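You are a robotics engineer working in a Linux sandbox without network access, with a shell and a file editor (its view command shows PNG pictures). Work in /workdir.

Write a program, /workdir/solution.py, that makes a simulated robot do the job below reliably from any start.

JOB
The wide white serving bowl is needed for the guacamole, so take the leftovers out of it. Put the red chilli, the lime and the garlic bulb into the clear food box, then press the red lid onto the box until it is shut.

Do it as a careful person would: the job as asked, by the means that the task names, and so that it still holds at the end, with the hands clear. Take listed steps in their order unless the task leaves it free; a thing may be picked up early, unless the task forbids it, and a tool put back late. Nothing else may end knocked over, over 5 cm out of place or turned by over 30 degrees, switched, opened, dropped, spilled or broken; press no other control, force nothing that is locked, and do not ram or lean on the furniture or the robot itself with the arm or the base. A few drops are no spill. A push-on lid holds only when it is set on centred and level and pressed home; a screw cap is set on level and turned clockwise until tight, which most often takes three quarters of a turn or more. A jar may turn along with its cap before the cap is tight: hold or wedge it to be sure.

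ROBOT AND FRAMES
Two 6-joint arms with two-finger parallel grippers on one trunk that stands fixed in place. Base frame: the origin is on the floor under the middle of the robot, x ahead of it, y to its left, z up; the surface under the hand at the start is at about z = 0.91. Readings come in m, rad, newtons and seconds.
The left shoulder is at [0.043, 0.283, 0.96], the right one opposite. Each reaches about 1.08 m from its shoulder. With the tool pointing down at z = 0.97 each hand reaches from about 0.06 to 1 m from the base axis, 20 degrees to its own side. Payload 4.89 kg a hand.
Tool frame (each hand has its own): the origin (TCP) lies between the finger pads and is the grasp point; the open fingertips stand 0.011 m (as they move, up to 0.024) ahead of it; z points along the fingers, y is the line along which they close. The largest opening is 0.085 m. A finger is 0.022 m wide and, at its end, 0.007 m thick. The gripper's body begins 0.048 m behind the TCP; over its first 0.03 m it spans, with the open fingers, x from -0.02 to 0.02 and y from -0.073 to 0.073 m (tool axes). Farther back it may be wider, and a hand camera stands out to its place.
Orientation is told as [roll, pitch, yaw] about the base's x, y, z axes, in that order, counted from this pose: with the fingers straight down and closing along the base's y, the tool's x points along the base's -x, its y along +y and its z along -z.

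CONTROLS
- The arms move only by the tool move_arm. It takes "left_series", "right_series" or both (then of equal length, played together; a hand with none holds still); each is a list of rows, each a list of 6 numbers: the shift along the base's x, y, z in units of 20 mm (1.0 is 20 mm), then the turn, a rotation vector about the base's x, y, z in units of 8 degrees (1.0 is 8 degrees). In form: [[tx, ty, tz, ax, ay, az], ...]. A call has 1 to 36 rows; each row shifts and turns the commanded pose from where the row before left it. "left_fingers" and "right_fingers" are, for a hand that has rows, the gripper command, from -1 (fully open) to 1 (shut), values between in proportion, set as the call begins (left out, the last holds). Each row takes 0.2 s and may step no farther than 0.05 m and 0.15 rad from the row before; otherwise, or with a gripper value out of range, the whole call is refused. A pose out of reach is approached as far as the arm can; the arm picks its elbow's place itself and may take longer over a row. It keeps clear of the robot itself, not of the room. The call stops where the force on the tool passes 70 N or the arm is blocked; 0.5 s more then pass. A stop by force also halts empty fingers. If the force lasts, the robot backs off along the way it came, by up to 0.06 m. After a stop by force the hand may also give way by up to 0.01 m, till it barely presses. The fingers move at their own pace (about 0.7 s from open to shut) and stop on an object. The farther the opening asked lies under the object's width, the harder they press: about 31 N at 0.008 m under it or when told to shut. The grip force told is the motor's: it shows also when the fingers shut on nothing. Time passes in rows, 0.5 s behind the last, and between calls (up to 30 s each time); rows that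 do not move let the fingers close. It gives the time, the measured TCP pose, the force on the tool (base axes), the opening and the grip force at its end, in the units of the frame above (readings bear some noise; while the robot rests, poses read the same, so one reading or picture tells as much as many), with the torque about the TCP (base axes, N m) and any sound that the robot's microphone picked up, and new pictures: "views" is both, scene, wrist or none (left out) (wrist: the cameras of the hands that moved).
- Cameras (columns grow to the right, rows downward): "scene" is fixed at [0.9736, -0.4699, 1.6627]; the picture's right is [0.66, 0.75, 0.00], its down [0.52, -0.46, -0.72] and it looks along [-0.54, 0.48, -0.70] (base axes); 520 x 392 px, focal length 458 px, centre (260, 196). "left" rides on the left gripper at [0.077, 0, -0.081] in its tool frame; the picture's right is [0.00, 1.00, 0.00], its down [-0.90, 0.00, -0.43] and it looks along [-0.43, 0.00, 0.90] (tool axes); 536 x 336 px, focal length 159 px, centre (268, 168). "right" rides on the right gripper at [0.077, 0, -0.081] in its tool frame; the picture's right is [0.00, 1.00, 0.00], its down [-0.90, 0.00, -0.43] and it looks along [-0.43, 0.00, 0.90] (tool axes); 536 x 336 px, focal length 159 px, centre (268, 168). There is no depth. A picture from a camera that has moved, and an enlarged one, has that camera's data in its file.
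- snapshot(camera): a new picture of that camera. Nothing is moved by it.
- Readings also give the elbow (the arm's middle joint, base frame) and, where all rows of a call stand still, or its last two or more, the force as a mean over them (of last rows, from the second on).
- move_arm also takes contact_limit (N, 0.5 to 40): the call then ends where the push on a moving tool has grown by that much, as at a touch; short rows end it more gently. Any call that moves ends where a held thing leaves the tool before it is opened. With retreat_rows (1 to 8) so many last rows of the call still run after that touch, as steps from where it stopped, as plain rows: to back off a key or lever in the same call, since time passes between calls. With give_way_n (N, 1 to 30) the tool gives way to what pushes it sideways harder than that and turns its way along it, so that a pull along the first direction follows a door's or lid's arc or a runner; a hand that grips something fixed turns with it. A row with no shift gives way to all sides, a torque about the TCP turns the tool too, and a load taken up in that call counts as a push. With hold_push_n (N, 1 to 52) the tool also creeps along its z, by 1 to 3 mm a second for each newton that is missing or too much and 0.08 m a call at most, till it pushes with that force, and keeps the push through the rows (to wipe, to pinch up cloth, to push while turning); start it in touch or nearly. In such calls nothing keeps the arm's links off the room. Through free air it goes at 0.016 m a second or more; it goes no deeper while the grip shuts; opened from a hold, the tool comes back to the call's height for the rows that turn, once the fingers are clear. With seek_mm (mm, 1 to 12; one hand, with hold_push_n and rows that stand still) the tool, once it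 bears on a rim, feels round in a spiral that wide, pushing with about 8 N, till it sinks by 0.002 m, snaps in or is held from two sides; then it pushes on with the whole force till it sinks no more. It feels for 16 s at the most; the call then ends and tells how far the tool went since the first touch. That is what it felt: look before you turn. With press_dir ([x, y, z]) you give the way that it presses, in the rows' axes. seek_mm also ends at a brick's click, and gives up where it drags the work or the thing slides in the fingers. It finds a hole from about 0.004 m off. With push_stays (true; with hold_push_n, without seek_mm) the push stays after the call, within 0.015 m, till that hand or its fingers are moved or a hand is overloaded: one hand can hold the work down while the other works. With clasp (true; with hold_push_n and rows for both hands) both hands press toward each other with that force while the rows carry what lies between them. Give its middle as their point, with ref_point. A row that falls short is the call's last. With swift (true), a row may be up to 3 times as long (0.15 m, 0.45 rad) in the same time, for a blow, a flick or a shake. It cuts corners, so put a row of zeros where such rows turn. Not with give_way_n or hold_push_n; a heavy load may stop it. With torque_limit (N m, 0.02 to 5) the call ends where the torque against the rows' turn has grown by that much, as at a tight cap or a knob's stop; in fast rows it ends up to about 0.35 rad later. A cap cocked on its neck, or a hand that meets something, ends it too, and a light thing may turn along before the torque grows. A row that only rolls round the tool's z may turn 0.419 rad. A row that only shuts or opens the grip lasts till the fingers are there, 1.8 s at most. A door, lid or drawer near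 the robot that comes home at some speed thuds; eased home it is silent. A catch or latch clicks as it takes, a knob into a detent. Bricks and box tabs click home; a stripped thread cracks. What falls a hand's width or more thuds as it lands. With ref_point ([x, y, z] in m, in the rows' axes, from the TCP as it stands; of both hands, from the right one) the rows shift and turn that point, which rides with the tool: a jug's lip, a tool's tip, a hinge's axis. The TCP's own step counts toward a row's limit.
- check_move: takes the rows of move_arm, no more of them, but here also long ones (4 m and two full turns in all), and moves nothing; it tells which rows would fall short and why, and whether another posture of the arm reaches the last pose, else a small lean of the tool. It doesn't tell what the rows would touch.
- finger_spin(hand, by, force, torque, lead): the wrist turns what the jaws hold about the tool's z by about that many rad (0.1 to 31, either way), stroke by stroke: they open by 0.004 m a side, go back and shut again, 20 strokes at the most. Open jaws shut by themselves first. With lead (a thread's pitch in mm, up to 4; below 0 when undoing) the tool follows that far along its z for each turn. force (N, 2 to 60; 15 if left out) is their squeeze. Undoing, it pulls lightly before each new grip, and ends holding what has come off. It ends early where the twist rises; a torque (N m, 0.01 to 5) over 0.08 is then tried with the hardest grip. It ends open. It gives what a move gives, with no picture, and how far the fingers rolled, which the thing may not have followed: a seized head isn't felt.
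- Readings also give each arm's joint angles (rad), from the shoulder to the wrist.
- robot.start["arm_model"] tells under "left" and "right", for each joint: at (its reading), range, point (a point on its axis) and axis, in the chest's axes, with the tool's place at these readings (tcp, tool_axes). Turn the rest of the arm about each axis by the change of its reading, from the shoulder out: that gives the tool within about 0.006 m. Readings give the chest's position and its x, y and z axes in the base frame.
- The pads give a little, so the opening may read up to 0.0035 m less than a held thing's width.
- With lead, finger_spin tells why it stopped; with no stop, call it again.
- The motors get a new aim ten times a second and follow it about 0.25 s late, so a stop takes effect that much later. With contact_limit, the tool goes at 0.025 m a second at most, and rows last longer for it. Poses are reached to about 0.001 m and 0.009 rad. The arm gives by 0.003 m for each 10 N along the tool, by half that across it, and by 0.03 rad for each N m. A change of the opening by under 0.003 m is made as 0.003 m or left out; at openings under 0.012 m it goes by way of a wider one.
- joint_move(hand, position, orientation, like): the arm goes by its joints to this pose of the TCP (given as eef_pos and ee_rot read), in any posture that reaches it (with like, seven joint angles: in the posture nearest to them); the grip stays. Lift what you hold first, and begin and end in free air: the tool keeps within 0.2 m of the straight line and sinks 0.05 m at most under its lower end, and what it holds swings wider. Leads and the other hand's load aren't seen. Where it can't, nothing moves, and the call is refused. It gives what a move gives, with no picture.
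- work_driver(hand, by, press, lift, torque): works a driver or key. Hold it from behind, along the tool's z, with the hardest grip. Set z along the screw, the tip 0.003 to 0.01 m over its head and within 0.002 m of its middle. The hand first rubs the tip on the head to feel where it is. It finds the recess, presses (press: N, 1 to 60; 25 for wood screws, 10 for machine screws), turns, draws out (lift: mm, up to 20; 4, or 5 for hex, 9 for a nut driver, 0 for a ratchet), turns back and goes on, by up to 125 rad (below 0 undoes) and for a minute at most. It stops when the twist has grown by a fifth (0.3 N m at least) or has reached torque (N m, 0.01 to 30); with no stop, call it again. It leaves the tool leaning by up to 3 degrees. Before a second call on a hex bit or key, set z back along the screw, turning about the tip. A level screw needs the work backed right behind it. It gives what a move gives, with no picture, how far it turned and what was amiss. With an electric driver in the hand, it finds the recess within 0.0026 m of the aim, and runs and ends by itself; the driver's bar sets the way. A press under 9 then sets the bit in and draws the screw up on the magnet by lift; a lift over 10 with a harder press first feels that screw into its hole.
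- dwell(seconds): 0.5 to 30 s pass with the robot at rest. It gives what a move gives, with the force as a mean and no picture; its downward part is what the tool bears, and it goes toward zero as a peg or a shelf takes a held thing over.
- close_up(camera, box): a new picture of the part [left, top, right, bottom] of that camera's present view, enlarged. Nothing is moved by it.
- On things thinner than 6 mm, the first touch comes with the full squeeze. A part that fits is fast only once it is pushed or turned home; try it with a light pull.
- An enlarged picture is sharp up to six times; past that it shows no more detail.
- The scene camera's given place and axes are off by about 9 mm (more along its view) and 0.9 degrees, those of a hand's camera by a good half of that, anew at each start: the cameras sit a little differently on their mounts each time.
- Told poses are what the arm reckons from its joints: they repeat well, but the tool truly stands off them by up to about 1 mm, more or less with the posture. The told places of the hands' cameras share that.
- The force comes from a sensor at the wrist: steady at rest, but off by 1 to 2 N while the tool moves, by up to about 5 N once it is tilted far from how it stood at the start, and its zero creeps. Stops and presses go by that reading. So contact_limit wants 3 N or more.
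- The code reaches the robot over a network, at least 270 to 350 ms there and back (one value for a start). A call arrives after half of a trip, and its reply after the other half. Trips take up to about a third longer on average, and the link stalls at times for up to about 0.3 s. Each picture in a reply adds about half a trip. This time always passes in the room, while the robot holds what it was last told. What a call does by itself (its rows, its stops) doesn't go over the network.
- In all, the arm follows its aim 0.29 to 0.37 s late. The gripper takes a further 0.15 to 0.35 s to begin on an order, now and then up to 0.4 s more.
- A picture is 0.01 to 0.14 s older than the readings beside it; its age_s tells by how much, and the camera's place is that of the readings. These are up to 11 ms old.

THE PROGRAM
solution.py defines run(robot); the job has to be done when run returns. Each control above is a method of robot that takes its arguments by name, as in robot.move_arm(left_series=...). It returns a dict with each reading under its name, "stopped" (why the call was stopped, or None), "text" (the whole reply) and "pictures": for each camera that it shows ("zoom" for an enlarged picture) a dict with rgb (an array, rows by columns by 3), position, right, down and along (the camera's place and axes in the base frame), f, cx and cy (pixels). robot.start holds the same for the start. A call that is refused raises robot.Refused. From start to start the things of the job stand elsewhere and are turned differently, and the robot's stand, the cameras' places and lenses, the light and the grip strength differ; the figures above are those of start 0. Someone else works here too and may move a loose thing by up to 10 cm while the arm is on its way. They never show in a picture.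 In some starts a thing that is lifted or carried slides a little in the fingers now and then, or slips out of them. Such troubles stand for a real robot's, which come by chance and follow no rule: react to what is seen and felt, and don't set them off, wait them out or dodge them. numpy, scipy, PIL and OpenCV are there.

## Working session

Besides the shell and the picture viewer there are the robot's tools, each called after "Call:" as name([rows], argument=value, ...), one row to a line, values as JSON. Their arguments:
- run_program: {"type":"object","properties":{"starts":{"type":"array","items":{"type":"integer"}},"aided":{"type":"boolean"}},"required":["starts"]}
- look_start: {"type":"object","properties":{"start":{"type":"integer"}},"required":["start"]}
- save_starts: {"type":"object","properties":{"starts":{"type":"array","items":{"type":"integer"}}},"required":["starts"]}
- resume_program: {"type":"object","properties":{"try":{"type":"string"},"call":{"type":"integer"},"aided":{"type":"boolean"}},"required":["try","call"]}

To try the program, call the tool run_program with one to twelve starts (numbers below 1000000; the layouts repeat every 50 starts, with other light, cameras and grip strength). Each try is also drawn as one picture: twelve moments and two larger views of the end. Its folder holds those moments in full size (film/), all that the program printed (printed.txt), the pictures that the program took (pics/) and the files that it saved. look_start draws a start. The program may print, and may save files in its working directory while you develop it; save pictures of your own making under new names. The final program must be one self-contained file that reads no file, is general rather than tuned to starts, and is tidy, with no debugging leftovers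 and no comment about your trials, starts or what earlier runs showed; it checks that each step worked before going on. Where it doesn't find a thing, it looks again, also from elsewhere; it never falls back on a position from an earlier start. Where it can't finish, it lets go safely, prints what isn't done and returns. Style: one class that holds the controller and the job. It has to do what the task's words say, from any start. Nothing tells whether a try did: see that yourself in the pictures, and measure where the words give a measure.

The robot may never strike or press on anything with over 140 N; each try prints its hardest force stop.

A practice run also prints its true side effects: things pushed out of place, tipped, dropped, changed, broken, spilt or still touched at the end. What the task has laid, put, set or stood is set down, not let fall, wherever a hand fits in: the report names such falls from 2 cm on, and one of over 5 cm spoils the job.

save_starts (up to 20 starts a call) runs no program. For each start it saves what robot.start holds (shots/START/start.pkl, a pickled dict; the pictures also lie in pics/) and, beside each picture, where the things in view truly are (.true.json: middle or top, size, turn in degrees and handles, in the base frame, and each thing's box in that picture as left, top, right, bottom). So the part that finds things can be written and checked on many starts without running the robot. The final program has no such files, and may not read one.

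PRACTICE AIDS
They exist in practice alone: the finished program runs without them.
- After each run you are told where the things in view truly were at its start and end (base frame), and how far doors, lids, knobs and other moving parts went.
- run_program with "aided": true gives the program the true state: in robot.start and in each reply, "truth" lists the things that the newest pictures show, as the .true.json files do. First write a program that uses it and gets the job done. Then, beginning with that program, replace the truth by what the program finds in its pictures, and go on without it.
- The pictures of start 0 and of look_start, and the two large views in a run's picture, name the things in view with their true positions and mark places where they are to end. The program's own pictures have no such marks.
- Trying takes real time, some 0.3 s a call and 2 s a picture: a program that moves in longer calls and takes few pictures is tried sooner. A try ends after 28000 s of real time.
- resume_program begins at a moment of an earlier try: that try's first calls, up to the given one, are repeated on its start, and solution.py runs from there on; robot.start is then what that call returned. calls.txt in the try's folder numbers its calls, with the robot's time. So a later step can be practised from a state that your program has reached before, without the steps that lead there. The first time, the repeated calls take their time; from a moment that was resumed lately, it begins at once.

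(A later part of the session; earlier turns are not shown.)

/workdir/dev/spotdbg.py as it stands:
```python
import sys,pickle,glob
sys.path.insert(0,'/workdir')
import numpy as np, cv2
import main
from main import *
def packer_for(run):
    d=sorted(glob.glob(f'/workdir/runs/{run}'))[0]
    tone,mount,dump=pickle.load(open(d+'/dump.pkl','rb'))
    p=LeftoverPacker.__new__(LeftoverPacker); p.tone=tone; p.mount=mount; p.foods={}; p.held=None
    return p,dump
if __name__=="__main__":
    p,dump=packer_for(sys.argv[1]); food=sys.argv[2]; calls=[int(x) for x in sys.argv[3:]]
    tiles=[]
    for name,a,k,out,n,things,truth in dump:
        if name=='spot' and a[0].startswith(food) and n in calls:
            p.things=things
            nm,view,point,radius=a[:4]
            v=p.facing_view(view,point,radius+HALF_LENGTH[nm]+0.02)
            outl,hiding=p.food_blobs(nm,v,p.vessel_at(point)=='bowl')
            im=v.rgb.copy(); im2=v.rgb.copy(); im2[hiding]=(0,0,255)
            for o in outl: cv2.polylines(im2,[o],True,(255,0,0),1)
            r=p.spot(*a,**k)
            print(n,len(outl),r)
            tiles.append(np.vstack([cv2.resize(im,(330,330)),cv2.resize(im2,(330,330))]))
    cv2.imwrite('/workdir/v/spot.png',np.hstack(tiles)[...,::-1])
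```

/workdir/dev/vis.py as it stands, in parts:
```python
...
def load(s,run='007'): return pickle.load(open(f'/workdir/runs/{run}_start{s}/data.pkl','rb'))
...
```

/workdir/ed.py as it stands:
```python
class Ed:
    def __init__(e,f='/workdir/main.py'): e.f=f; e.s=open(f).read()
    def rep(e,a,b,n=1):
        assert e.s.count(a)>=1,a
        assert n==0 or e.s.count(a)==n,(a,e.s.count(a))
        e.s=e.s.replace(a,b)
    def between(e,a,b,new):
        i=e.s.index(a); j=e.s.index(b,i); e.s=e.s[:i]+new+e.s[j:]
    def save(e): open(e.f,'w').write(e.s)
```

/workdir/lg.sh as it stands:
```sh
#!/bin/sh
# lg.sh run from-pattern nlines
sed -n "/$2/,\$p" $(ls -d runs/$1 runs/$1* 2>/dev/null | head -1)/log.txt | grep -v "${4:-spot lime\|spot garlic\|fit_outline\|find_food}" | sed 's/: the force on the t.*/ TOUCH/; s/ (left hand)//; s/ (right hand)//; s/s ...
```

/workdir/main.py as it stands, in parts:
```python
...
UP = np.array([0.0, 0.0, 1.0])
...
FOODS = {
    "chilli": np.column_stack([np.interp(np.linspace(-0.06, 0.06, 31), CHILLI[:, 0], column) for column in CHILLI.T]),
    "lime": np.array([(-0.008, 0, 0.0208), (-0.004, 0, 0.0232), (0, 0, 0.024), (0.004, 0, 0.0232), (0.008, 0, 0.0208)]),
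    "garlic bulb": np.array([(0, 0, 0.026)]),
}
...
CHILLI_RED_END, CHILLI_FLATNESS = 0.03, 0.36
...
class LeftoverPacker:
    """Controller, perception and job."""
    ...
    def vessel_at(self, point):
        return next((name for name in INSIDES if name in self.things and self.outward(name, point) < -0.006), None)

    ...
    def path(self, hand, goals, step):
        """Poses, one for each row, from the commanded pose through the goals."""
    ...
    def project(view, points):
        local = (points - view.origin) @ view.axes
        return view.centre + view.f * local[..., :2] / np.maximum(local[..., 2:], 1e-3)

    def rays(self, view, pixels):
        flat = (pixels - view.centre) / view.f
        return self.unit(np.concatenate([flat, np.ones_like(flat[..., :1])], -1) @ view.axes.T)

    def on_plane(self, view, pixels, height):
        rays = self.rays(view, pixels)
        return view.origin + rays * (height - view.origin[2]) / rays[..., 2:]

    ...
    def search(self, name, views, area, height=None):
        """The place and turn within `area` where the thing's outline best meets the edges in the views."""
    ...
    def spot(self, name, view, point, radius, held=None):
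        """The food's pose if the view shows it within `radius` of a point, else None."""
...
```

```bash
cd /workdir && ./lg.sh 062_start38 "^> pack (chilli" 400 "spot lime\|spot garl\|fit_outline\|find_food\|THING\|TRUE serv\|plan_grasp [lg]" | sed -n 1,125p | cut -c1-175
```

```text
> pack (chilli) #9
#10 t=19.6 l rows=6 [0.699, 0.306, 1.1084] [0.0, 0.0, 1.398] w=0.0852/0.1 F=[0.0, 0.0, 0.0]  
= spot chilli -> {centre=[0.6928, 0.2535, 0.9264] axis=[-0.3188, -0.9478, 0.0051] bow=[0.0115, -0.0038, 0.0] error=0.0004}
= plan_grasp chilli -> {score=-0.0139 position=[0.689, 0.2421, 0.9449] axes=R(h=-108.6,z=[0.0, 0.0, -1.0]) opening=0.0270 width=0.0170 room=-0.0093}
> set_aside (chilli,left) #12
> pick (garlic bulb,left) #12
#13 t=37.3 l rows=12 [0.6495, 0.2429, 1.0569] [-0.072, 0.122, 0.272] w=0.0764/0.1 F=[0.0, 0.3, 0.0]  
#15 t=42.9 l rows=20 [0.635, 0.2342, 0.9703] [-0.072, 0.122, 0.272] w=0.0764/0.1 F=[0.2, 0.5, 0.0]  
#16 t=45.7 l rows=9 [0.6345, 0.2333, 0.9576] [-0.072, 0.122, 0.272] w=0.0764/0.1 F=[0.0, 0.5, 0.3]  
TRUE chilli ([0.692, 0.254, 0.928], -110.0, 3)
TRUE lime ([0.664, 0.277, 0.942], -32.0, 3)
TRUE garlic bulb ([0.645, 0.233, 0.948], -40.0, 41)
#17 t=47.3 l rows=1 [0.6346, 0.2333, 0.9577] [-0.072, 0.122, 0.272] w=0.0584/0.2 F=[0.1, 0.4, 0.4]  
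TRUE chilli ([0.689, 0.253, 0.929], -115.0, 8)
TRUE lime ([0.663, 0.275, 0.942], -32.0, 7)
#18 t=48.5 l rows=1 [0.6346, 0.2333, 0.9577] [-0.072, 0.122, 0.272] w=0.0584/0.0 F=[0.0, 0.5, 0.3]  
TRUE chilli ([0.689, 0.251, 0.931], -114.0, 7)
TRUE lime ([0.663, 0.276, 0.942], -33.0, 6)
TRUE garlic bulb ([0.645, 0.234, 0.948], -41.0, 42)
#19 t=50.8 l rows=1 [0.6347, 0.2334, 0.9579] [-0.07, 0.122, 0.272] w=0.0556/18.8 F=[-0.1, 0.5, 0.2]  
TRUE chilli ([0.689, 0.25, 0.931], -114.0, 8)
TRUE lime ([0.664, 0.276, 0.942], -33.0, 5)
TRUE garlic bulb ([0.655, 0.244, 1.047], -41.0, 42)
#20 t=53.6 l rows=9 [0.6445, 0.2431, 1.057] [-0.072, 0.122, 0.272] w=0.0556/18.3 F=[-0.2, 0.1, -1.0]  
= pick garlic bulb -> True
TRUE garlic bulb ([0.715, 0.223, 1.046], 79.0, 43)
#21 t=58.0 l rows=17 [0.7189, 0.2141, 1.057] [-0.073, 0.124, 2.365] w=0.0544/15.6 F=[-0.4, 0.4, -0.8]  
TRUE lime ([0.663, 0.276, 0.942], -33.0, 6)
TRUE garlic bulb ([0.727, 0.219, 0.948], 78.0, 43)
#22 t=63.3 l rows=21 [0.731, 0.2098, 0.9599] [-0.073, 0.124, 2.365] w=0.0544/15.3 F=[-0.8, 1.1, 0.7] row 21 TOUCH
TRUE chilli ([0.689, 0.25, 0.931], -114.0, 9)
TRUE garlic bulb ([0.726, 0.218, 0.948], 80.0, 41)
#23 t=64.7 l rows=1 [0.731, 0.2098, 0.9599] [-0.073, 0.124, 2.365] w=0.0636/0.2 F=[-0.3, 0.5, 0.6]  
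#24 t=67.5 l rows=9 [0.7181, 0.214, 1.0561] [-0.073, 0.124, 2.365] w=0.0636/0.1 F=[-0.2, 0.4, 0.0]  
= set_aside chilli -> None
#25 t=69.6 l rows=5 [0.6541, 0.2951, 1.1087] [-0.004, -0.002, 2.239] w=0.0636/0.0 F=[0.2, -0.2, 0.0]  
= spot chilli -> {centre=[0.6879, 0.2501, 0.9268] axis=[-0.4105, -0.9118, 0.0079] bow=[0.1973, -0.0845, 0.0] error=0.0005}
= plan_grasp chilli -> {score=-0.0111 position=[0.6733, 0.2282, 0.9448] axes=R(h=-114.2,z=[0.24, -0.11, -0.97]) opening=0.0270 width=0.0170 room=-0.0031}
> set_aside (chilli,left) #27
> pick (lime,left) #27
#28 t=80.8 l rows=21 [0.6636, 0.2742, 1.0537] [-0.002, 0.0, -0.391] w=0.0724/0.1 F=[-0.2, 0.4, 0.2]  
#30 t=86.1 l rows=19 [0.6629, 0.2739, 0.9652] [-0.002, 0.0, -0.389] w=0.0724/0.1 F=[-0.1, 0.5, 0.5]  
#31 t=89.0 l rows=9 [0.663, 0.2739, 0.953] [-0.002, 0.0, -0.389] w=0.0724/0.1 F=[-0.5, 0.3, 0.5]  
#32 t=90.6 l rows=1 [0.663, 0.2739, 0.953] [-0.002, 0.0, -0.389] w=0.0504/0.1 F=[-0.3, 0.4, 0.4]  
#33 t=91.8 l rows=1 [0.663, 0.2739, 0.953] [-0.002, 0.0, -0.389] w=0.0504/0.0 F=[-0.3, 0.4, 0.5]  
TRUE chilli ([0.689, 0.25, 0.931], -114.0, 10)
TRUE lime ([0.663, 0.275, 0.942], -31.0, 7)
#34 t=94.0 l rows=1 [0.663, 0.2739, 0.9535] [-0.002, 0.0, -0.389] w=0.0456/13.8 F=[-0.7, 0.1, 3.1]  
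TRUE chilli ([0.689, 0.25, 0.931], -114.0, 13)
TRUE lime ([0.662, 0.275, 1.04], -31.0, 5)
#35 t=96.8 l rows=9 [0.6627, 0.2739, 1.0527] [-0.002, 0.0, -0.389] w=0.0452/13.7 F=[0.0, 0.2, -1.0]  
= pick lime -> True
TRUE lime ([0.721, 0.266, 1.039], -141.0, 6)
#36 t=100.6 l rows=14 [0.7203, 0.2654, 1.0521] [-0.004, 0.002, -2.306] w=0.0452/13.0 F=[-0.6, 0.3, -0.7]  
TRUE chilli ([0.683, 0.25, 0.926], -121.0, 122)
TRUE lime ([0.722, 0.266, 0.942], -141.0, 5)
TRUE garlic bulb ([0.725, 0.217, 0.948], 81.0, 42)
#37 t=105.9 l rows=21 [0.7209, 0.2653, 0.9548] [-0.004, 0.002, -2.313] w=0.0452/14.1 F=[-0.4, 0.1, 1.2] row 21 TOUCH
TRUE chilli ([0.684, 0.25, 0.926], -120.0, 127)
TRUE lime ([0.724, 0.267, 0.941], -141.0, 0)
TRUE garlic bulb ([0.724, 0.216, 0.948], 76.0, 42)
#38 t=107.3 l rows=1 [0.7208, 0.2653, 0.9548] [-0.004, 0.002, -2.313] w=0.0544/0.0 F=[-0.4, 0.3, 0.3]  
#39 t=110.1 l rows=9 [0.72, 0.2652, 1.0527] [-0.004, 0.002, -2.313] w=0.0544/0.1 F=[-0.2, 0.0, -0.1]  
= set_aside chilli -> None
#40 t=113.4 r rows=11 [0.4198, -0.5596, 1.1899] [0.004, 0.0, 0.006] w=0.0852/0.1 F=[-0.1, 0.2, -0.1]  
#41 t=115.4 l rows=5 [0.6497, 0.2074, 1.1079] [-0.004, 0.002, -2.313] w=0.0544/0.0 F=[0.3, 0.4, -0.2]  
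= spot chilli -> {centre=[0.6777, 0.2407, 0.9262] axis=[-0.5406, -0.8412, -0.0066] bow=[0.4663, -0.2764, 0.0] error=0.0005}
= plan_grasp chilli -> {score=-0.0043 position=[0.6645, 0.2183, 0.9444] axes=R(h=-122.7,z=[0.0, 0.0, -1.0]) opening=0.0270 width=0.0170 room=-0.0006}
> pick (chilli,left) #43
#44 t=123.9 l rows=26 [0.662, 0.2168, 1.0447] [0.003, 0.004, 0.996] w=0.0272/0.0 F=[-0.1, 0.1, 0.4]  
= spot chilli -> None
= pick chilli -> False
#46 t=126.5 l rows=5 [0.7174, 0.2963, 1.1091] [0.0, 0.0, 0.995] w=0.0272/0.0 F=[-0.4, 0.2, 0.2]  
= spot chilli -> {centre=[0.6781, 0.2397, 0.9262] axis=[-0.541, -0.841, -0.0049] bow=[0.4269, -0.2591, 0.0] error=0.0004}
= plan_grasp chilli -> {score=-0.0043 position=[0.6649, 0.2173, 0.9445] axes=R(h=-122.8,z=[0.0, 0.0, -1.0]) opening=0.0270 width=0.0170 room=-0.0006}
> set_aside (chilli,left) #48
> pick (garlic bulb,left) #48
#49 t=141.0 l rows=15 [0.7247, 0.2111, 1.0583] [0.002, 0.002, -0.813] w=0.0768/0.1 F=[-0.2, 0.3, 0.2]  
#51 t=146.4 l rows=19 [0.7238, 0.2106, 0.9697] [0.002, 0.002, -0.812] w=0.0768/0.1 F=[0.1, 0.4, 0.4]  
#52 t=149.2 l rows=9 [0.7237, 0.2104, 0.9574] [0.002, 0.002, -0.812] w=0.0768/0.0 F=[-0.2, 0.4, 0.7]  
TRUE garlic bulb ([0.723, 0.215, 0.948], 76.0, 41)
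#53 t=150.7 l rows=1 [0.7237, 0.2104, 0.9573] [0.002, 0.002, -0.812] w=0.0588/0.2 F=[-0.2, 0.3, 0.8]  
#54 t=152.0 l rows=1 [0.7237, 0.2104, 0.9573] [0.002, 0.002, -0.812] w=0.0588/0.0 F=[-0.1, 0.5, 0.9]  
TRUE chilli ([0.684, 0.249, 0.926], -120.0, 127)
TRUE garlic bulb ([0.721, 0.215, 0.948], 75.0, 40)
#55 t=154.2 l rows=1 [0.7236, 0.2104, 0.9575] [0.002, 0.002, -0.812] w=0.0552/18.3 F=[-0.3, 0.4, 0.9]  
TRUE garlic bulb ([0.721, 0.215, 1.048], 75.0, 40)
#56 t=157.0 l rows=9 [0.7231, 0.2108, 1.0572] [0.002, 0.002, -0.812] w=0.0552/18.4 F=[-0.1, 0.6, -0.5]  
= pick garlic bulb -> True
TRUE garlic bulb ([0.667, 0.292, 1.046], -125.0, 41)
#57 t=162.0 l rows=20 [0.6669, 0.2966, 1.0575] [-0.002, 0.002, 1.976] w=0.054/14.2 F=[0.0, 0.2, -0.3]  
TRUE chilli ([0.684, 0.249, 0.926], -120.0, 128)
TRUE garlic bulb ([0.667, 0.291, 0.949], -126.0, 44)
#58 t=167.2 l rows=21 [0.6673, 0.296, 0.9612] [-0.002, 0.003, 1.976] w=0.054/14.1 F=[-0.1, -0.1, -0.1] row 21 TOUCH
TRUE garlic bulb ([0.669, 0.292, 0.948], -121.0, 41)
#59 t=168.8 l rows=1 [0.6673, 0.2962, 0.9613] [-0.002, 0.002, 1.983] w=0.0632/0.1 F=[-0.1, 0.2, 0.1]  
#60 t=171.6 l rows=9 [0.6672, 0.2972, 1.058] [-0.002, 0.004, 1.983] w=0.0632/0.1 F=[-0.2, 0.2, -0.7]  
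= set_aside chilli -> None
#61 t=173.0 l rows=2 [0.6641, 0.3009, 1.1091] [-0.004, 0.003, 1.984] w=0.0632/0.1 F=[0.2, 0.0, -0.1]  
= spot chilli -> {centre=[0.677, 0.2385, 0.9263] axis=[-0.5456, -0.8381, -0.0047] bow=[0.4512, -0.2713, 0.0] error=0.0004}
= plan_grasp chilli -> {score=0.0011 position=[0.6725, 0.2273, 0.9446] axes=R(h=-123.1,z=[0.0, 0.0, -1.0]) opening=0.0330 width=0.0170 room=0.0050}
> pick (chilli,left) #63
#64 t=178.0 l rows=10 [0.6689, 0.2257, 1.0449] [-0.003, 0.002, 0.99] w=0.0332/0.0 F=[-0.2, 0.1, 0.6]  
= spot chilli -> None
= pick chilli -> False
#66 t=180.7 l rows=5 [0.718, 0.2967, 1.1087] [-0.002, 0.002, 0.991] w=0.0332/0.0 F=[-0.6, 0.1, -0.1]  
= spot chilli -> {centre=[0.6776, 0.2384, 0.9262] axis=[-0.5397, -0.8418, -0.0041] bow=[0.4136, -0.2464, 0.0] error=0.0004}
= plan_grasp chilli -> {score=0.0011 position=[0.673, 0.2272, 0.9446] axes=R(h=-122.7,z=[0.0, 0.0, -1.0]) opening=0.0330 width=0.0170 room=0.0050}
> pick (chilli,left) #68
#69 t=184.2 l rows=5 [0.669, 0.2256, 1.045] [0.0, 0.002, 0.998] w=0.0332/0.0 F=[-0.7, 0.4, 0.2]  
= spot chilli -> None
= pick chilli -> False
#71 t=186.8 l rows=5 [0.7217, 0.2986, 1.1087] [0.0, 0.002, 1.0] w=0.0332/0.0 F=[-0.1, 0.1, 0.0]  
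= spot chilli -> {centre=[0.6768, 0.2362, 0.9263] axis=[-0.5384, -0.8427, -0.0058] bow=[0.3453, -0.2054, 0.0] error=0.0005}
= plan_grasp chilli -> {score=0.0011 position=[0.6719, 0.2251, 0.9446] axes=R(h=-122.6,z=[0.0, 0.0, -1.0]) opening=0.0330 width=0.0170 room=0.0050}
> pick (chilli,left) #73
#74 t=190.1 l rows=5 [0.6722, 0.2257, 1.0449] [0.0, 0.002, 0.998] w=0.0332/0.1 F=[-0.3, 0.6, 0.5]  
= spot chilli -> None
= pick chilli -> False
#76 t=192.8 l rows=5 [0.7219, 0.2978, 1.1084] [0.0, 0.002, 1.0] w=0.0332/0.1 F=[-0.4, -0.3, -0.2]  
= spot chilli -> {centre=[0.6769, 0.2376, 0.9263] axis=[-0.543, -0.8397, -0.006] bow=[0.4094, -0.2475, 0.0] error=0.0004}
= plan_grasp chilli -> {score=0.0011 position=[0.6722, 0.2264, 0.9446] axes=R(h=-122.9,z=[0.0, 0.0, -1.0]) opening=0.0330 width=0.0170 room=0.0050}
> pick (chilli,left) #78
#79 t=196.2 l rows=5 [0.6728, 0.2262, 1.0451] [0.0, 0.002, 0.998] w=0.0332/0.0 F=[-0.3, 0.5, 0.4]  
= spot chilli -> None
```

```bash
cd /workdir && ./lg.sh 062_start29 "^> pack (chilli" 400 "spot lime\|spot chil\|fit_outline\|find_food\|THING\|TRUE serv\|plan_grasp [lc]" | sed -n 1,22p | cut -c1-175; grep -m1 "TRUE garlic" runs/062_start29/log.txt; python3 dev/spotdbg.py 062_start29 garlic 13 16 21 26 | cut -c1-150
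```

```text
> pack (chilli) #9
#10 t=20.9 r rows=11 [0.4194, -0.5604, 1.1899] [-0.002, 0.0, 0.001] w=0.0851/0.1 F=[0.1, 1.0, 0.1]  
#11 t=22.9 l rows=5 [0.6507, 0.2057, 1.1088] [0.0, 0.0, 1.398] w=0.0851/0.0 F=[-0.7, -0.4, -0.5]  
= spot garlic bulb -> {centre=[0.5895, 0.1324, 0.9505] axis=[0.7031, -0.7111, 0.0] bow=[0.0, 0.0, -0.0] error=0.0016}
> set_aside (chilli,left) #13
= plan_grasp garlic bulb -> {score=-0.0110 position=[0.5902, 0.1331, 0.9574] axes=R(h=-165.6,z=[-0.1, -0.1, -0.99]) opening=0.0760 width=0.0520 room=0.0022}
> pick (garlic bulb,left) #13
#14 t=41.6 l rows=12 [0.6002, 0.1435, 1.057] [-0.068, 0.118, 0.251] w=0.0764/0.0 F=[0.0, 0.0, -0.1]  
= spot garlic bulb -> None
= pick garlic bulb -> False
= set_aside chilli -> None
#16 t=44.1 l rows=5 [0.6967, 0.1641, 1.1091] [-0.002, 0.002, 0.256] w=0.0764/0.1 F=[-0.9, -0.1, -0.8]  
= spot garlic bulb -> {centre=[0.5892, 0.1322, 0.9501] axis=[-0.5424, 0.8401, 0.0] bow=[-0.0, -0.0, 0.0] error=0.0016}
> set_aside (chilli,left) #18
= plan_grasp garlic bulb -> {score=-0.0104 position=[0.5892, 0.1322, 0.9571] axes=R(h=-162.2,z=[0.0, 0.0, -1.0]) opening=0.0760 width=0.0520 room=0.0023}
> pick (garlic bulb,left) #18
#19 t=61.6 l rows=6 [0.59, 0.1324, 1.0574] [-0.002, 0.002, 0.311] w=0.0764/0.0 F=[0.0, 0.0, 0.3]  
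= spot garlic bulb -> None
= pick garlic bulb -> False
= set_aside chilli -> None
#21 t=64.3 l rows=6 [0.696, 0.1685, 1.1088] [-0.002, 0.004, 0.311] w=0.0764/0.1 F=[-0.2, 0.0, -0.5]  
= spot garlic bulb -> {centre=[0.589, 0.132, 0.9502] axis=[-0.5163, 0.8564, 0.0] bow=[-0.0, -0.0, 0.0] error=0.0015}
      TRUE garlic bulb ([0.595, 0.133, 0.948], -41.0, 41)
13 1 namespace(centre=array([0.58950963, 0.13237338, 0.95048135]), axis=array([ 0.70306569, -0.71112491,  0.        ]), bow=array([ 0.,  0., -0.]), er
```

```bash
cd /workdir && python3 dev/spotdbg.py 062_start38 chilli 43 45 63 65 | cut -c1-150; cp v/spot.png v/s1.png; python3 dev/spotdbg.py 062_start29 garlic 13 15 20 25 | cut -c1-150; python3 -c "
import cv2,numpy as np
a=cv2.imread('v/s1.png');b=cv2.imread('v/spot.png')
w=max(a.shape[1],b.shape[1])
cv2.imwrite('v/spot.png',np.vstack([np.pad(x,((0,0),(0,w-x.shape[1]),(0,0))) for x in (a,b)]))"
```

```text
43 1 namespace(centre=array([0.67766698, 0.240659  , 0.92618591]), axis=array([-0.54061943, -0.84124173, -0.00655661]), bow=array([ 0.46627497, -0.276
45 1 None
63 1 namespace(centre=array([0.67704405, 0.23852557, 0.92626191]), axis=array([-0.54556548, -0.83805492, -0.00471747]), bow=array([ 0.45123366, -0.271
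65 1 None
13 1 namespace(centre=array([0.58950963, 0.13237338, 0.95048135]), axis=array([ 0.70306569, -0.71112491,  0.        ]), bow=array([ 0.,  0., -0.]), er
15 1 None
20 1 None
25 1 namespace(centre=array([0.57817672, 0.13213734, 0.96290508]), axis=array([ 0.23614012, -0.97171901,  0.        ]), bow=array([ 0.,  0., -0.]), er
```

View /workdir/v/spot.png

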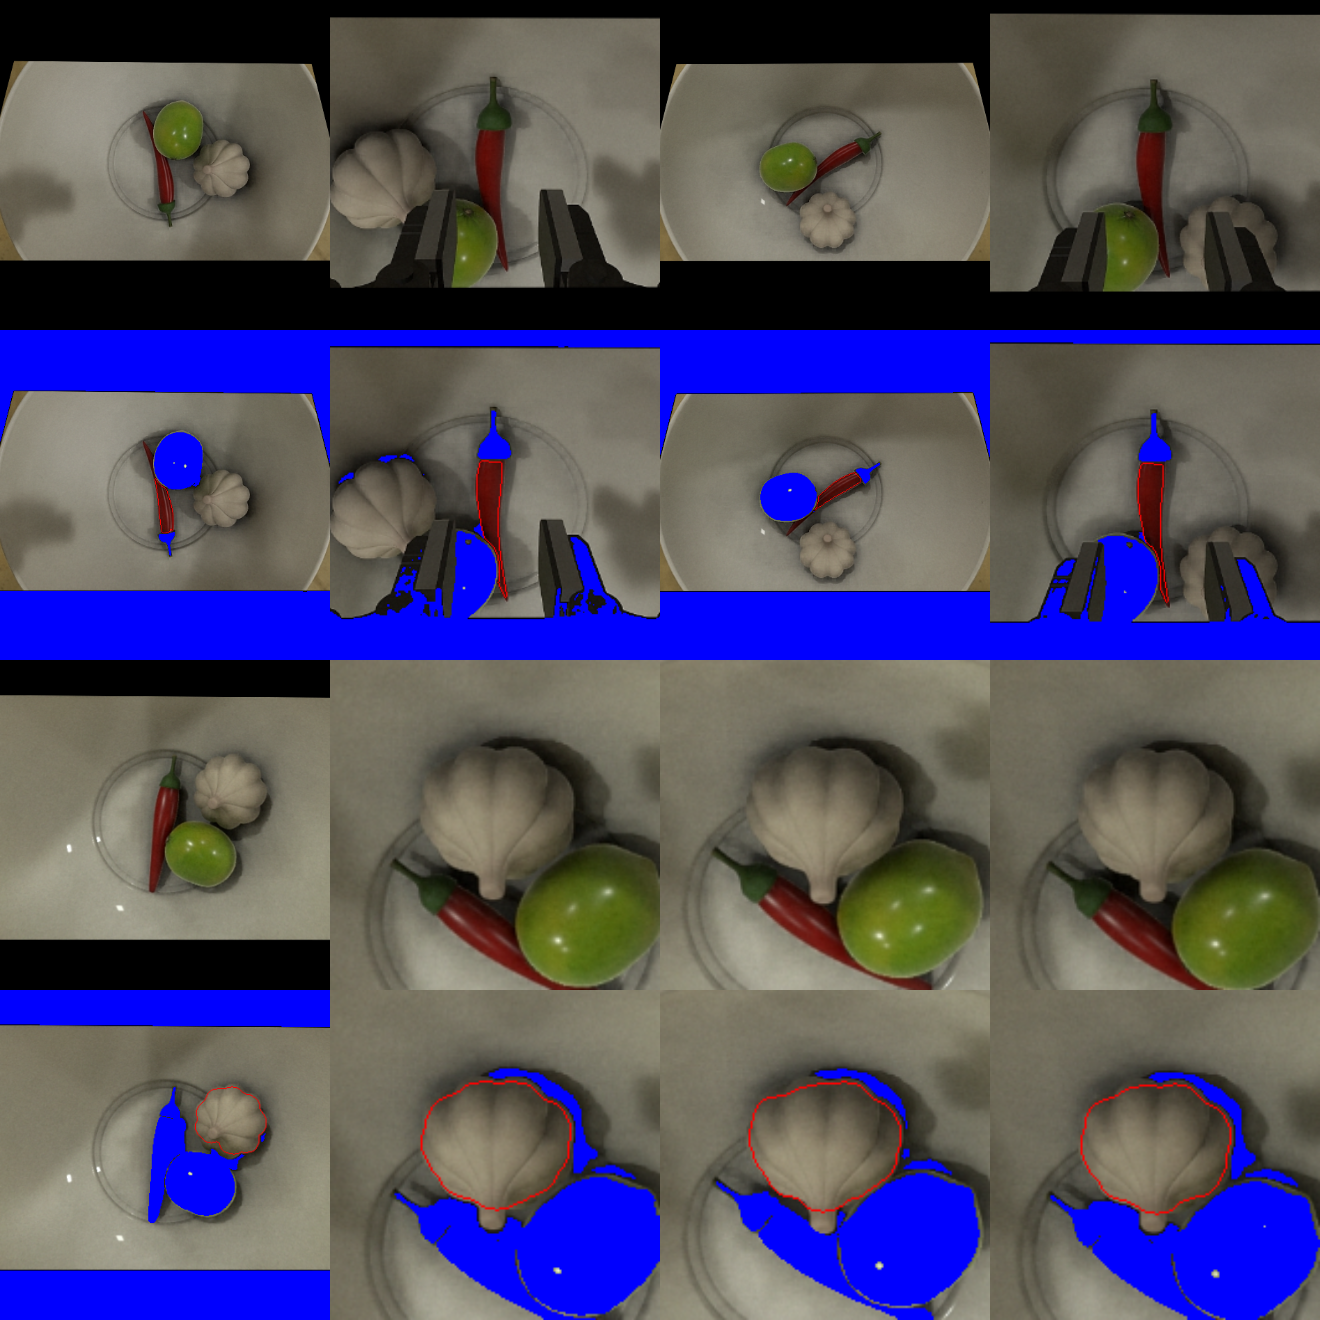

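```bash
cd /workdir && cat > dq.py <<'EOF'
import sys,glob,re
import numpy as np
for d in sorted(glob.glob(f'runs/{sys.argv[1]}_*')):
    L=open(d+'/log.txt').read().splitlines()
    tr={}; out=[]; on=False; first=None; g=''
    for l in L:
        m=re.match(r'\s*TRUE (\w+).* \((\[.*?\]), (\S+), (\S+)\)',l)
        if m: tr[m[1]]=(np.array(eval(m[2])),float(m[3]),float(m[4]))
        if l.startswith('> set_aside') and first is None: first=dict(tr); on=True
        if on and 'plan_grasp garlic' in l: g=re.search(r'axes=R\((.*?)\) opening=(\S+).*room=(\S+)}',l).groups(); pos=np.array(eval(re.search(r'position=(\[.*?\])',l)[1]))
        if on and l.strip().startswith('#') and ' l rows' in l:
            p=np.array(eval(re.search(r'(\[.*?\])',l)[1]))
            if p[2]<0.965 and not any(o.startswith('tcp') for o in out): out.append('tcp-true '+str(np.round((p-first['garlic'][0])[:2]*1000).astype(int))+' trim '+str(np.round((p-pos)[:2]*1000,1)))
            dc=np.linalg.norm(tr['chilli'][0]-first['chilli'][0])*1000; dl=np.linalg.norm(tr['lime'][0]-first['lime'][0])*1000
            out.append(f'{dc:.0f}/{dl:.0f}')
        if on and '= pick garlic bulb -> True' in l: break
    print(d[5:],g,' '.join(out))
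EOF
python3 dq.py 060; python3 dq.py 061; python3 dq.py 062
```

```text
060_start0 ('h=-152.2,z=[0.0, 0.14, -0.99]', '0.0760', '0.0060') 0/0 0/0 tcp-true [-8 -4] trim [-1.6 -0.8] 0/0 4/4 6/3 7/1 7/1
060_start1 ('h=-152.5,z=[0.01, 0.14, -0.99]', '0.0760', '0.0064') 0/0 0/0 tcp-true [-8 -4] trim [-2.6 -0.6] 0/0 0/0 0/0 2/2 6/2
060_start12 ('h=-154.2,z=[0.01, 0.14, -0.99]', '0.0760', '0.0062') 0/0 0/0 tcp-true [-8 -3] trim [-2.2 -1. ] 0/0 0/0 0/0 1/0 7/14
060_start13 ('h=-150.6,z=[0.0, 0.14, -0.99]', '0.0760', '0.0052') 0/0 0/0 tcp-true [-6 -3] trim [-0.4  0.1] 0/0 0/0 0/0 4/4 8/6
060_start16 ('h=-153.7,z=[0.01, 0.14, -0.99]', '0.0760', '0.0063') 0/0 0/0 tcp-true [-8 -3] trim [-2.2 -0.5] 0/0 0/0 0/0 2/14 8/14 11/13
060_start17 ('h=-149.8,z=[-0.0, 0.14, -0.99]', '0.0760', '0.0055') 0/0 0/0 tcp-true [-8 -4] trim [-1.4 -0.8] 0/0 0/0 0/0 3/2 7/4
060_start18 ('h=-151.9,z=[-0.03, 0.14, -0.99]', '0.0760', '0.0067') 0/0 0/0 tcp-true [-7 -2] trim [-1.   0.1] 0/0 0/0 0/0 1/1 7/2
060_start19 ('h=-152.0,z=[0.0, 0.14, -0.99]', '0.0760', '0.0062') 0/0 0/0 tcp-true [-8 -4] trim [-1.8 -1.7] 0/0 0/0 0/0 4/2 10/8
060_start21 ('h=-152.5,z=[0.01, 0.14, -0.99]', '0.0760', '0.0063') 0/0 0/0 tcp-true [-8 -2] trim [-2.2 -0.5] 0/0 2/3 4/3 7/1 7/1
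060_start3 ('h=-149.4,z=[-0.1, 0.1, -0.99]', '0.0760', '0.0061') 0/0 0/0 tcp-true [-6 -2] trim [-1.4 -0.2] 0/0 0/0 0/0 1/2 10/5
060_start4 ('h=-150.5,z=[0.0, 0.14, -0.99]', '0.0760', '0.0053') 0/0 0/0 tcp-true [-5 -4] trim [-0.7 -1.3] 0/0 0/0 0/0 3/1 8/7
060_start40 ('h=-152.7,z=[0.01, 0.14, -0.99]', '0.0760', '0.0063') 0/0 0/0 tcp-true [-8 -4] trim [-2.3 -1.1] 0/0 0/0 0/0 3/2 9/5
061_start0 ('h=-152.7,z=[-0.09, 0.1, -0.99]', '0.0760', '0.0034') 0/0 0/0 tcp-true [-8 -4] trim [-1.9 -1.9] 4/2 42/3 23/4 25/4 25/2
061_start12 ('h=-149.6,z=[-0.46, -0.11, -0.88]', '0.0760', '0.0048') 0/0 0/0 tcp-true [-3  0] trim [0.3 0.5] 0/0 4/3 4/4 6/2 7/1
061_start15 ('h=-163.5,z=[0.0, 0.0, -1.0]', '0.0760', '0.0021') 0/0 0/0 tcp-true [-8 -1] trim [-1.9 -0.7] 0/0 2/3 2/3 8/3 8/3
061_start16 ('h=-153.2,z=[0.01, 0.14, -0.99]', '0.0760', '0.0034') 0/0 0/0 tcp-true [-8 -1] trim [-2.1  0.7] 0/0 2/2 5/1 7/2 8/2
061_start19 ('h=-148.3,z=[-0.45, -0.12, -0.88]', '0.0760', '0.0047') 0/0 0/0 tcp-true [-1 -2] trim [ 1.3 -2.2] 0/0 1/3 4/1 6/1 7/1
061_start20 ('h=-148.6,z=[-0.45, -0.12, -0.88]', '0.0760', '0.0047') 0/0 0/0 tcp-true [-4 -2] trim [-0.7 -1.4] 0/0 0/0 0/0 1/2 7/1
061_start21 ('h=-163.7,z=[-0.1, -0.1, -0.99]', '0.0760', '0.0030') 0/0 0/0 tcp-true [-11   1] trim [-6.5  0.8] 2/4 16/3 16/3 16/2 15/2
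061_start22 ('h=-150.3,z=[-0.28, 0.01, -0.96]', '0.0760', '0.0042') 0/0 0/0 tcp-true [-4 -1] trim [ 0.5 -0.6] 0/0 2/4 4/3 7/3 7/1
061_start23 ('h=-149.2,z=[-0.46, -0.11, -0.88]', '0.0760', '0.0047') 0/0 0/0 tcp-true [-2  1] trim [1.2 1.6] 0/0 4/4 5/4 7/2 7/1
061_start24 ('h=-148.8,z=[-0.45, -0.12, -0.88]', '0.0760', '0.0047') 0/0 0/0 tcp-true [-1  0] trim [ 1.2 -0.7] 0/0 0/0 0/0 4/4 6/2
061_start25 ('h=-139.6,z=[-0.47, -0.06, -0.88]', '0.0760', '0.0049') 0/0 0/0 tcp-true [-4 -2] trim [-0.9 -1.8] 0/0 0/0 0/0 2/2 6/1
061_start26 ('h=-152.2,z=[-0.09, 0.1, -0.99]', '0.0760', '0.0036') 0/0 0/0 tcp-true [-5 -2] trim [-0.8 -0.4] 0/0 0/0 0/0 2/3 7/2
062_start27 ('h=-167.1,z=[-0.1, -0.1, -0.99]', '0.0760', '0.0012') 0/0 0/0 tcp-true [-11  -1] trim [-6.  -0.2] 0/0 2/4 28/2 28/1 28/1
062_start28 ('h=-153.0,z=[-0.27, 0.02, -0.96]', '0.0760', '0.0029') 0/0 0/0 tcp-true [-5  1] trim [0.4 0.9] 0/0 1/1 5/1 6/1 7/1
062_start29 ('h=-164.1,z=[-0.12, -0.07, -0.99]', '0.0760', '0.0029') 0/0 0/0 0/0 0/0 0/0 0/0 tcp-true [-10   1] trim [-5.3  1. ] 0/0 1/2 5/3 6/2 7/1
062_start30 ('h=-152.9,z=[0.01, 0.14, -0.99]', '0.0650', '0.0029') 0/0 0/0 tcp-true [-9 -4] trim [-2.8 -1.1] 0/0 0/0 0/0 2/2 8/3
062_start31 ('h=-165.6,z=[-0.1, -0.1, -0.99]', '0.0760', '0.0022') 0/0 0/0 tcp-true [-11   1] trim [-5.9 -0.9] 0/0 25/2 25/1 25/1 25/1
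062_start32 ('h=-163.8,z=[-0.1, -0.1, -0.99]', '0.0760', '0.0030') 0/0 0/0 tcp-true [-12  -1] trim [-6.6 -0.4] 3/2 30/0 29/0 29/0 28/0
062_start33 ('h=-166.1,z=[-0.1, -0.1, -0.99]', '0.0760', '0.0018') 0/0 0/0 tcp-true [-10   0] trim [-5.2 -0.6] 0/0 0/0 0/0 4/2 7/2
062_start34 ('h=-159.5,z=[0.11, 0.08, -0.99]', '0.0760', '0.0034') 0/0 0/0 tcp-true [-10  -2] trim [-2.5 -0.8] 0/0 1/1 5/3 8/3 7/10
062_start35 ('h=-151.9,z=[-0.28, 0.01, -0.96]', '0.0760', '0.0023') 0/0 0/0 tcp-true [-4  0] trim [0.6 0.2] 0/0 4/4 5/3 7/2 7/1
062_start36 ('h=-165.2,z=[-0.1, -0.1, -0.99]', '0.0760', '0.0022') 0/0 0/0 tcp-true [-10  -1] trim [-5.5 -0.3] 0/0 0/0 0/0 1/1 9/7
062_start37 ('h=-163.1,z=[0.0, 0.0, -1.0]', '0.0760', '0.0023') 0/0 0/0 tcp-true [-6 -1] trim [-1.2 -0.4] 0/0 0/0 0/0 7/6 9/6
062_start38 ('h=-164.3,z=[-0.1, -0.1, -0.99]', '0.0760', '0.0031') 0/0 0/0 tcp-true [-11   0] trim [-5.7  0. ] 0/0 2/1 5/3 7/2 7/2
```

```bash
cd /workdir && cat > dev/lastlook.py <<'EOF'
import sys,pickle,glob
sys.path.insert(0,'/workdir')
import numpy as np
from multiprocessing import Pool
from main import *
def one(d):
    tone,mount,dump=pickle.load(open(d+'/dump.pkl','rb'))
    p=LeftoverPacker.__new__(LeftoverPacker); p.tone=tone; p.mount=mount; p.foods={}; p.held=None
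    last={}; res=[]
    for name,a,k,out,n,things,truth in dump:
        if name!='spot': continue
        if a[3]==0.085 and out is not None: last[a[0]]=out
        if a[3]==0.012:
            p.things=things; nm,view,point=a[:3]
            food=Record(centre=point,axis=last[nm].axis,bow=last[nm].bow)
            r=[]
            for held in (None,food):
                s=p.spot(nm,view,point,0.024,held)
                if s is None: r.append(None); continue
                off=p.on_plane(view,p.project(view,s.centre),point[2])-point
                r.append((off@food.axis,off@np.cross(UP,food.axis),s.error) if nm=='chilli' else (off[0],off[1],s.error))
            res.append((nm,d[-11:],n,out is not None,r))
    return res
if __name__=="__main__":
    with Pool(4) as pool: R=sum(pool.map(one,sorted(glob.glob('/workdir/runs/06[012]_*'))),[])
    for nm in FOODS:
        rows=[r for r in R if r[0]==nm]
        print('==',nm,len(rows),'old none',sum(not r[3] for r in rows))
        for k in (0,1):
            v=np.array([r[4][k] for r in rows if r[4][k] is not None])*1000
            print('  mode',k,'none',len(rows)-len(v),'mean',v.mean(0).round(1),'sd',v.std(0).round(1),'max',abs(v).max(0).round(1))
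        for r in rows:
            if any(x is None or np.hypot(*x[:2])>0.004 for x in r[4]): print('    ',r[1],r[2],r[3],[None if x is None else (np.array(x)*1000).round(1).tolist() for x in r[4]])
EOF
nproc; OMP_NUM_THREADS=1 python3 dev/lastlook.py
```

```text
2
== chilli 42 old none 5
  mode 0 none 0 mean [-5.8  0.3  0.8] sd [4.8 0.6 0.3] max [16.3  1.8  1.2]
  mode 1 none 0 mean [-2.   0.3  0.8] sd [1.8 0.5 0.4] max [5.2 1.7 1.4]
     /060_start0 30 True [[-9.3, 1.1, 0.9], [-3.0, 0.9, 1.1]]
     /060_start1 30 True [[-8.3, 0.4, 1.0], [-3.6, 0.3, 1.1]]
     060_start12 30 True [[-6.0, 0.5, 1.1], [-2.3, 0.3, 1.3]]
     060_start13 30 True [[-5.7, 0.7, 1.1], [-2.0, 0.5, 1.2]]
     060_start16 31 True [[-7.1, 0.3, 0.8], [-2.8, 0.1, 0.8]]
     060_start17 30 True [[-8.0, 0.5, 0.9], [-4.2, 0.4, 1.0]]
     060_start18 30 True [[-6.5, 0.5, 1.1], [-2.9, 0.4, 1.2]]
     060_start21 31 True [[-8.5, 0.3, 1.2], [-4.6, 0.1, 1.3]]
     /060_start3 30 True [[-5.1, 0.8, 1.2], [-3.2, 0.6, 1.2]]
     /060_start4 30 True [[-9.7, -0.1, 0.9], [-3.0, -0.3, 1.1]]
     060_start40 30 True [[-7.7, 1.0, 1.0], [-3.3, 0.8, 1.1]]
     061_start12 30 True [[-5.4, 0.3, 1.1], [-2.4, 0.1, 1.1]]
     061_start16 30 True [[-5.5, 0.0, 0.9], [-2.7, -0.1, 0.9]]
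     061_start19 30 True [[-11.6, 0.5, 1.2], [-5.2, 0.4, 1.4]]
     061_start20 30 True [[-6.8, 0.8, 1.0], [-3.2, 0.7, 1.1]]
     061_start22 30 True [[-8.0, 0.6, 1.0], [-4.1, 0.4, 1.2]]
     061_start23 30 True [[-7.8, 0.4, 1.1], [-4.0, 0.3, 1.1]]
     061_start24 30 True [[-9.5, 0.3, 1.2], [-3.0, 0.2, 1.4]]
     061_start26 30 True [[-6.7, 0.9, 1.1], [-4.0, 0.7, 1.1]]
     062_start38 45 False [[-12.3, 0.3, 0.3], [-2.4, 0.2, 0.3]]
     062_start38 65 False [[-13.7, -0.4, 0.3], [-1.8, -0.2, 0.4]]
     062_start38 70 False [[-14.3, -1.1, 0.3], [-2.7, -0.9, 0.3]]
     062_start38 75 False [[-16.3, -1.3, 0.3], [-1.8, -1.0, 0.5]]
     062_start38 80 False [[-14.7, -0.5, 0.3], [-2.2, -0.3, 0.4]]
     062_start38 85 True [[-11.6, -0.6, 0.3], [-2.3, -0.6, 0.4]]
== lime 41 old none 0
  mode 0 none 0 mean [-0.1 -0.   0.6] sd [0.6 0.5 0.1] max [1.5 1.2 0.9]
  mode 1 none 0 mean [-0.2  0.   0.5] sd [0.5 0.5 0.1] max [1.5 1.2 0.6]
== garlic bulb 85 old none 3
  mode 0 none 2 mean [-1.9 -0.4  1.4] sd [2.9 1.4 0.6] max [10.5  5.1  2.3]
  mode 1 none 2 mean [-2.1 -0.8  1.2] sd [2.2 1.4 0.5] max [6.9 4.7 2.3]
     /060_start0 15 True [[-0.7, -0.7, 2.2], [-3.8, -1.9, 2.0]]
     /060_start0 115 True [[-3.9, 0.8, 2.3], [-3.5, 0.4, 2.3]]
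     /060_start1 15 True [[-1.7, -0.9, 2.0], [-4.0, -1.8, 1.8]]
     060_start12 14 True [[-1.2, -1.1, 2.1], [-4.1, -2.3, 1.9]]
     060_start16 15 True [[-1.4, 0.1, 2.2], [-5.4, -1.8, 1.9]]
     060_start19 27 False [None, None]
     060_start21 122 True [[-2.7, -4.5, 0.8], [-2.5, -4.4, 0.7]]
     060_start40 15 True [[-2.0, -1.0, 1.9], [-4.6, -2.2, 1.5]]
     061_start15 15 True [[-1.7, 0.2, 1.9], [-4.1, -0.6, 1.7]]
     061_start16 15 True [[-1.5, 0.5, 2.2], [-5.8, -1.7, 1.7]]
     061_start21 15 True [[-8.8, 0.9, 2.1], [-6.2, -0.7, 1.6]]
     062_start27 15 True [[-8.7, 1.6, 2.0], [-6.0, -0.1, 1.7]]
     062_start27 30 True [[-6.5, 5.1, 0.8], [-5.8, 4.7, 0.7]]
     062_start29 15 False [[-10.5, -0.1, 2.1], [-6.9, -1.1, 1.5]]
     062_start29 20 False [[-9.9, 1.2, 2.2], [-6.1, -1.5, 1.8]]
     062_start29 25 True [[-8.0, 0.6, 2.0], [-5.4, -0.8, 1.6]]
     062_start30 15 True [[-1.2, -1.2, 2.1], [-4.2, -2.3, 1.8]]
     062_start31 15 True [[-8.7, 0.1, 2.1], [-6.0, -1.2, 1.6]]
     062_start32 15 True [[-9.0, 0.6, 2.0], [-6.0, -0.8, 1.6]]
     062_start33 15 True [[-8.2, 1.1, 2.1], [-5.9, -0.7, 1.6]]
     062_start34 14 True [None, None]
     062_start34 124 True [[-5.5, -2.8, 1.6], [-3.9, -2.6, 1.3]]
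     062_start36 15 True [[-8.7, 0.5, 2.0], [-6.2, -1.0, 1.5]]
     062_start37 15 True [[-1.7, 0.2, 2.2], [-6.4, -1.4, 1.6]]
     062_start38 14 True [[-8.3, 0.1, 2.3], [-5.9, -1.3, 1.9]]
     062_start38 141 True [[-1.8, 1.6, 2.1], [-2.8, 4.5, 1.3]]
```

```bash
cd /workdir && cp main.py main_062.py && python3 - <<'EOF'
from ed import Ed
e=Ed()
e.rep('''            prior += [0.0003 * values[5], 0.02 * max(0, np.linalg.norm(food.bow) - 1.1)]
''','''            if name == "chilli" and not held:
                level = origin + rays * (food.centre[2] - origin[2]) / rays[:, 2:]
                prior.append(0.004 * np.tanh((((level - food.centre) @ food.axis).max() - CHILLI_RED_END) / 0.008))
            prior += [0.0003 * values[5], 0.02 * max(0, np.linalg.norm(food.bow) - 1.1)]
''')
e.save()
EOF
cat > dev/chillierr.py <<'EOF'
import sys,pickle,glob,importlib
sys.path.insert(0,'/workdir')
import numpy as np
from multiprocessing import Pool
mods=[importlib.import_module(m) for m in sys.argv[2:]]
def one(d):
    tone,mount,dump=pickle.load(open(d+'/dump.pkl','rb')); res=[]; prev=None
    for name,a,k,out,n,things,truth in dump:
        if name!='spot' or a[0]!='chilli' or a[3]!=0.085 or out is None or 'chilli' not in truth: continue
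        if prev==truth['chilli']: continue
        prev=truth['chilli']
        c,yaw,tilt=truth['chilli']; ax=np.array([np.cos(np.radians(yaw)),np.sin(np.radians(yaw)),0]); r=[]
        for m in mods:
            p=m.LeftoverPacker.__new__(m.LeftoverPacker); p.tone=tone; p.mount=mount; p.foods={}; p.held=None; p.things=things
            s=p.spot(*a,**k)
            r.append([np.nan]*4 if s is None else [(s.centre-c)@ax*1000,(s.centre-c)@np.cross([0,0,1],ax)*1000,np.degrees(np.arccos(np.clip(s.axis@ax,-1,1))),s.error*1000])
        res.append((d[-11:],n,p.vessel_at(np.array(c)),r))
    return res
if __name__=="__main__":
    with Pool(2) as pool: R=sum(pool.map(one,sorted(glob.glob(f'/workdir/runs/{sys.argv[1]}_*'))),[])
    for ves in ('bowl','box'):
        A=np.array([r[3] for r in R if r[2]==ves])
        for k,m in enumerate(sys.argv[2:]):
            v=A[:,k]; print(ves,m,len(v),'none',np.isnan(v[:,0]).sum(),'mean',np.nanmean(v,0).round(1),'sd',np.nanstd(v,0).round(1),'max',np.nanmax(abs(v),0).round(1))
    for r in R:
        x=r[3][-1]
        if not (abs(x[0])<6 and abs(x[1])<4 and x[2]<15): print(r[:3],np.round(r[3],1).tolist())
EOF
time OMP_NUM_THREADS=1 python3 dev/chillierr.py '06[12]' main_062 main
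```

```text
bowl main_062 54 none 0 mean [ 2.7 -0.9  1.2  0.4] sd [2.9 0.7 0.8 0.1] max [12.5  2.   5.1  0.6]
bowl main 54 none 0 mean [ 2.9 -0.9  1.1  0.4] sd [1.9 0.7 0.7 0.1] max [9.  2.  4.5 0.6]
box main_062 94 none 0 mean [ 1.9 -0.3  1.5  0.4] sd [2.3 0.7 0.8 0.2] max [11.8  2.   5.3  1.2]
box main 94 none 0 mean [ 2.7 -0.3  1.8  0.4] sd [2.4 0.7 0.8 0.2] max [12.   2.   5.3  1.2]
('/061_start0', 28, 'bowl') [[10.2, -1.7, 5.1, 0.3], [9.0, -1.6, 4.5, 0.3]]
('061_start12', 137, 'box') [[11.8, -0.4, 5.3, 0.5], [11.8, -0.4, 5.3, 0.5]]
('061_start15', 116, 'box') [[11.0, -1.0, 3.0, 0.4], [12.0, -1.0, 3.2, 0.4]]
('061_start19', 49, 'box') [[1.1, -1.2, 2.6, 1.2], [7.0, -1.3, 3.6, 1.1]]
('061_start21', 28, 'bowl') [[11.1, 0.7, 3.2, 0.4], [6.9, 0.7, 2.4, 0.3]]
('061_start23', 28, 'bowl') [[6.7, -1.4, 1.0, 0.5], [6.7, -1.3, 1.0, 0.5]]
('061_start25', 113, 'box') [[11.8, -0.2, 4.8, 0.6], [10.6, -0.2, 4.1, 0.6]]
('062_start38', 43, 'bowl') [[11.3, -0.8, 2.8, 0.5], [7.2, -0.9, 1.7, 0.4]]
real	0m29.969s
user	0m56.797s
sys	0m1.798s
```

```bash
cd /workdir && python3 - <<'EOF'
from ed import Ed
e=Ed()
e.rep('''prior.append(0.004 * np.tanh((((level - food.centre) @ food.axis).max() - CHILLI_RED_END) / 0.008))''','''prior.append(0.005 * np.tanh((((level - food.centre) @ food.axis).max() - CHILLI_RED_END) / 0.01))''')
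e.rep("CHILLI_RED_END, CHILLI_FLATNESS = 0.03, 0.36","CHILLI_RED_END, CHILLI_FLATNESS = 0.034, 0.36")
e.rep("shown = FOODS[name][:, 0] <= CHILLI_RED_END","shown = FOODS[name][:, 0] < CHILLI_RED_END - 0.004")
e.save()
EOF
time OMP_NUM_THREADS=1 python3 dev/chillierr.py '06[012]' main_062 main
```

```text
bowl main_062 82 none 0 mean [ 2.9 -0.9  1.2  0.4] sd [2.6 0.6 0.8 0.1] max [12.5  2.   5.1  0.7]
bowl main 82 none 0 mean [ 2.1 -0.9  1.1  0.4] sd [1.5 0.6 0.6 0.1] max [8.9 2.  4.4 0.6]
box main_062 151 none 0 mean [ 2.2 -0.4  1.6  0.4] sd [2.9 0.7 0.9 0.2] max [20.4  2.2  5.5  1.7]
box main 151 none 0 mean [ 1.8 -0.3  1.5  0.4] sd [2.7 0.7 0.8 0.2] max [16.4  2.1  5.3  1.7]
('/060_start0', 136, 'box') [[20.4, 0.1, 5.5, 1.2], [16.4, -0.0, 4.9, 1.1]]
('/060_start1', 113, 'box') [[7.1, -1.2, 4.4, 0.5], [6.9, -1.1, 4.3, 0.5]]
('060_start18', 113, 'box') [[12.1, -0.3, 2.8, 0.4], [11.7, -0.2, 2.8, 0.4]]
('060_start21', 97, 'box') [[1.4, -0.5, 2.0, 0.3], [-11.3, -1.1, 2.9, 0.5]]
('/061_start0', 28, 'bowl') [[10.2, -1.7, 5.1, 0.3], [8.9, -1.6, 4.4, 0.3]]
('061_start12', 89, 'box') [[-7.1, -1.9, 0.4, 0.7], [-7.8, -1.8, 0.4, 0.7]]
('061_start12', 137, 'box') [[11.8, -0.4, 5.3, 0.5], [11.8, -0.4, 5.3, 0.5]]
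('061_start15', 116, 'box') [[11.0, -1.0, 3.0, 0.4], [12.0, -1.0, 3.2, 0.4]]
('061_start23', 28, 'bowl') [[6.7, -1.4, 1.0, 0.5], [6.4, -1.4, 1.0, 0.5]]
real	1m2.655s
user	1m50.483s
sys	0m3.638s
```

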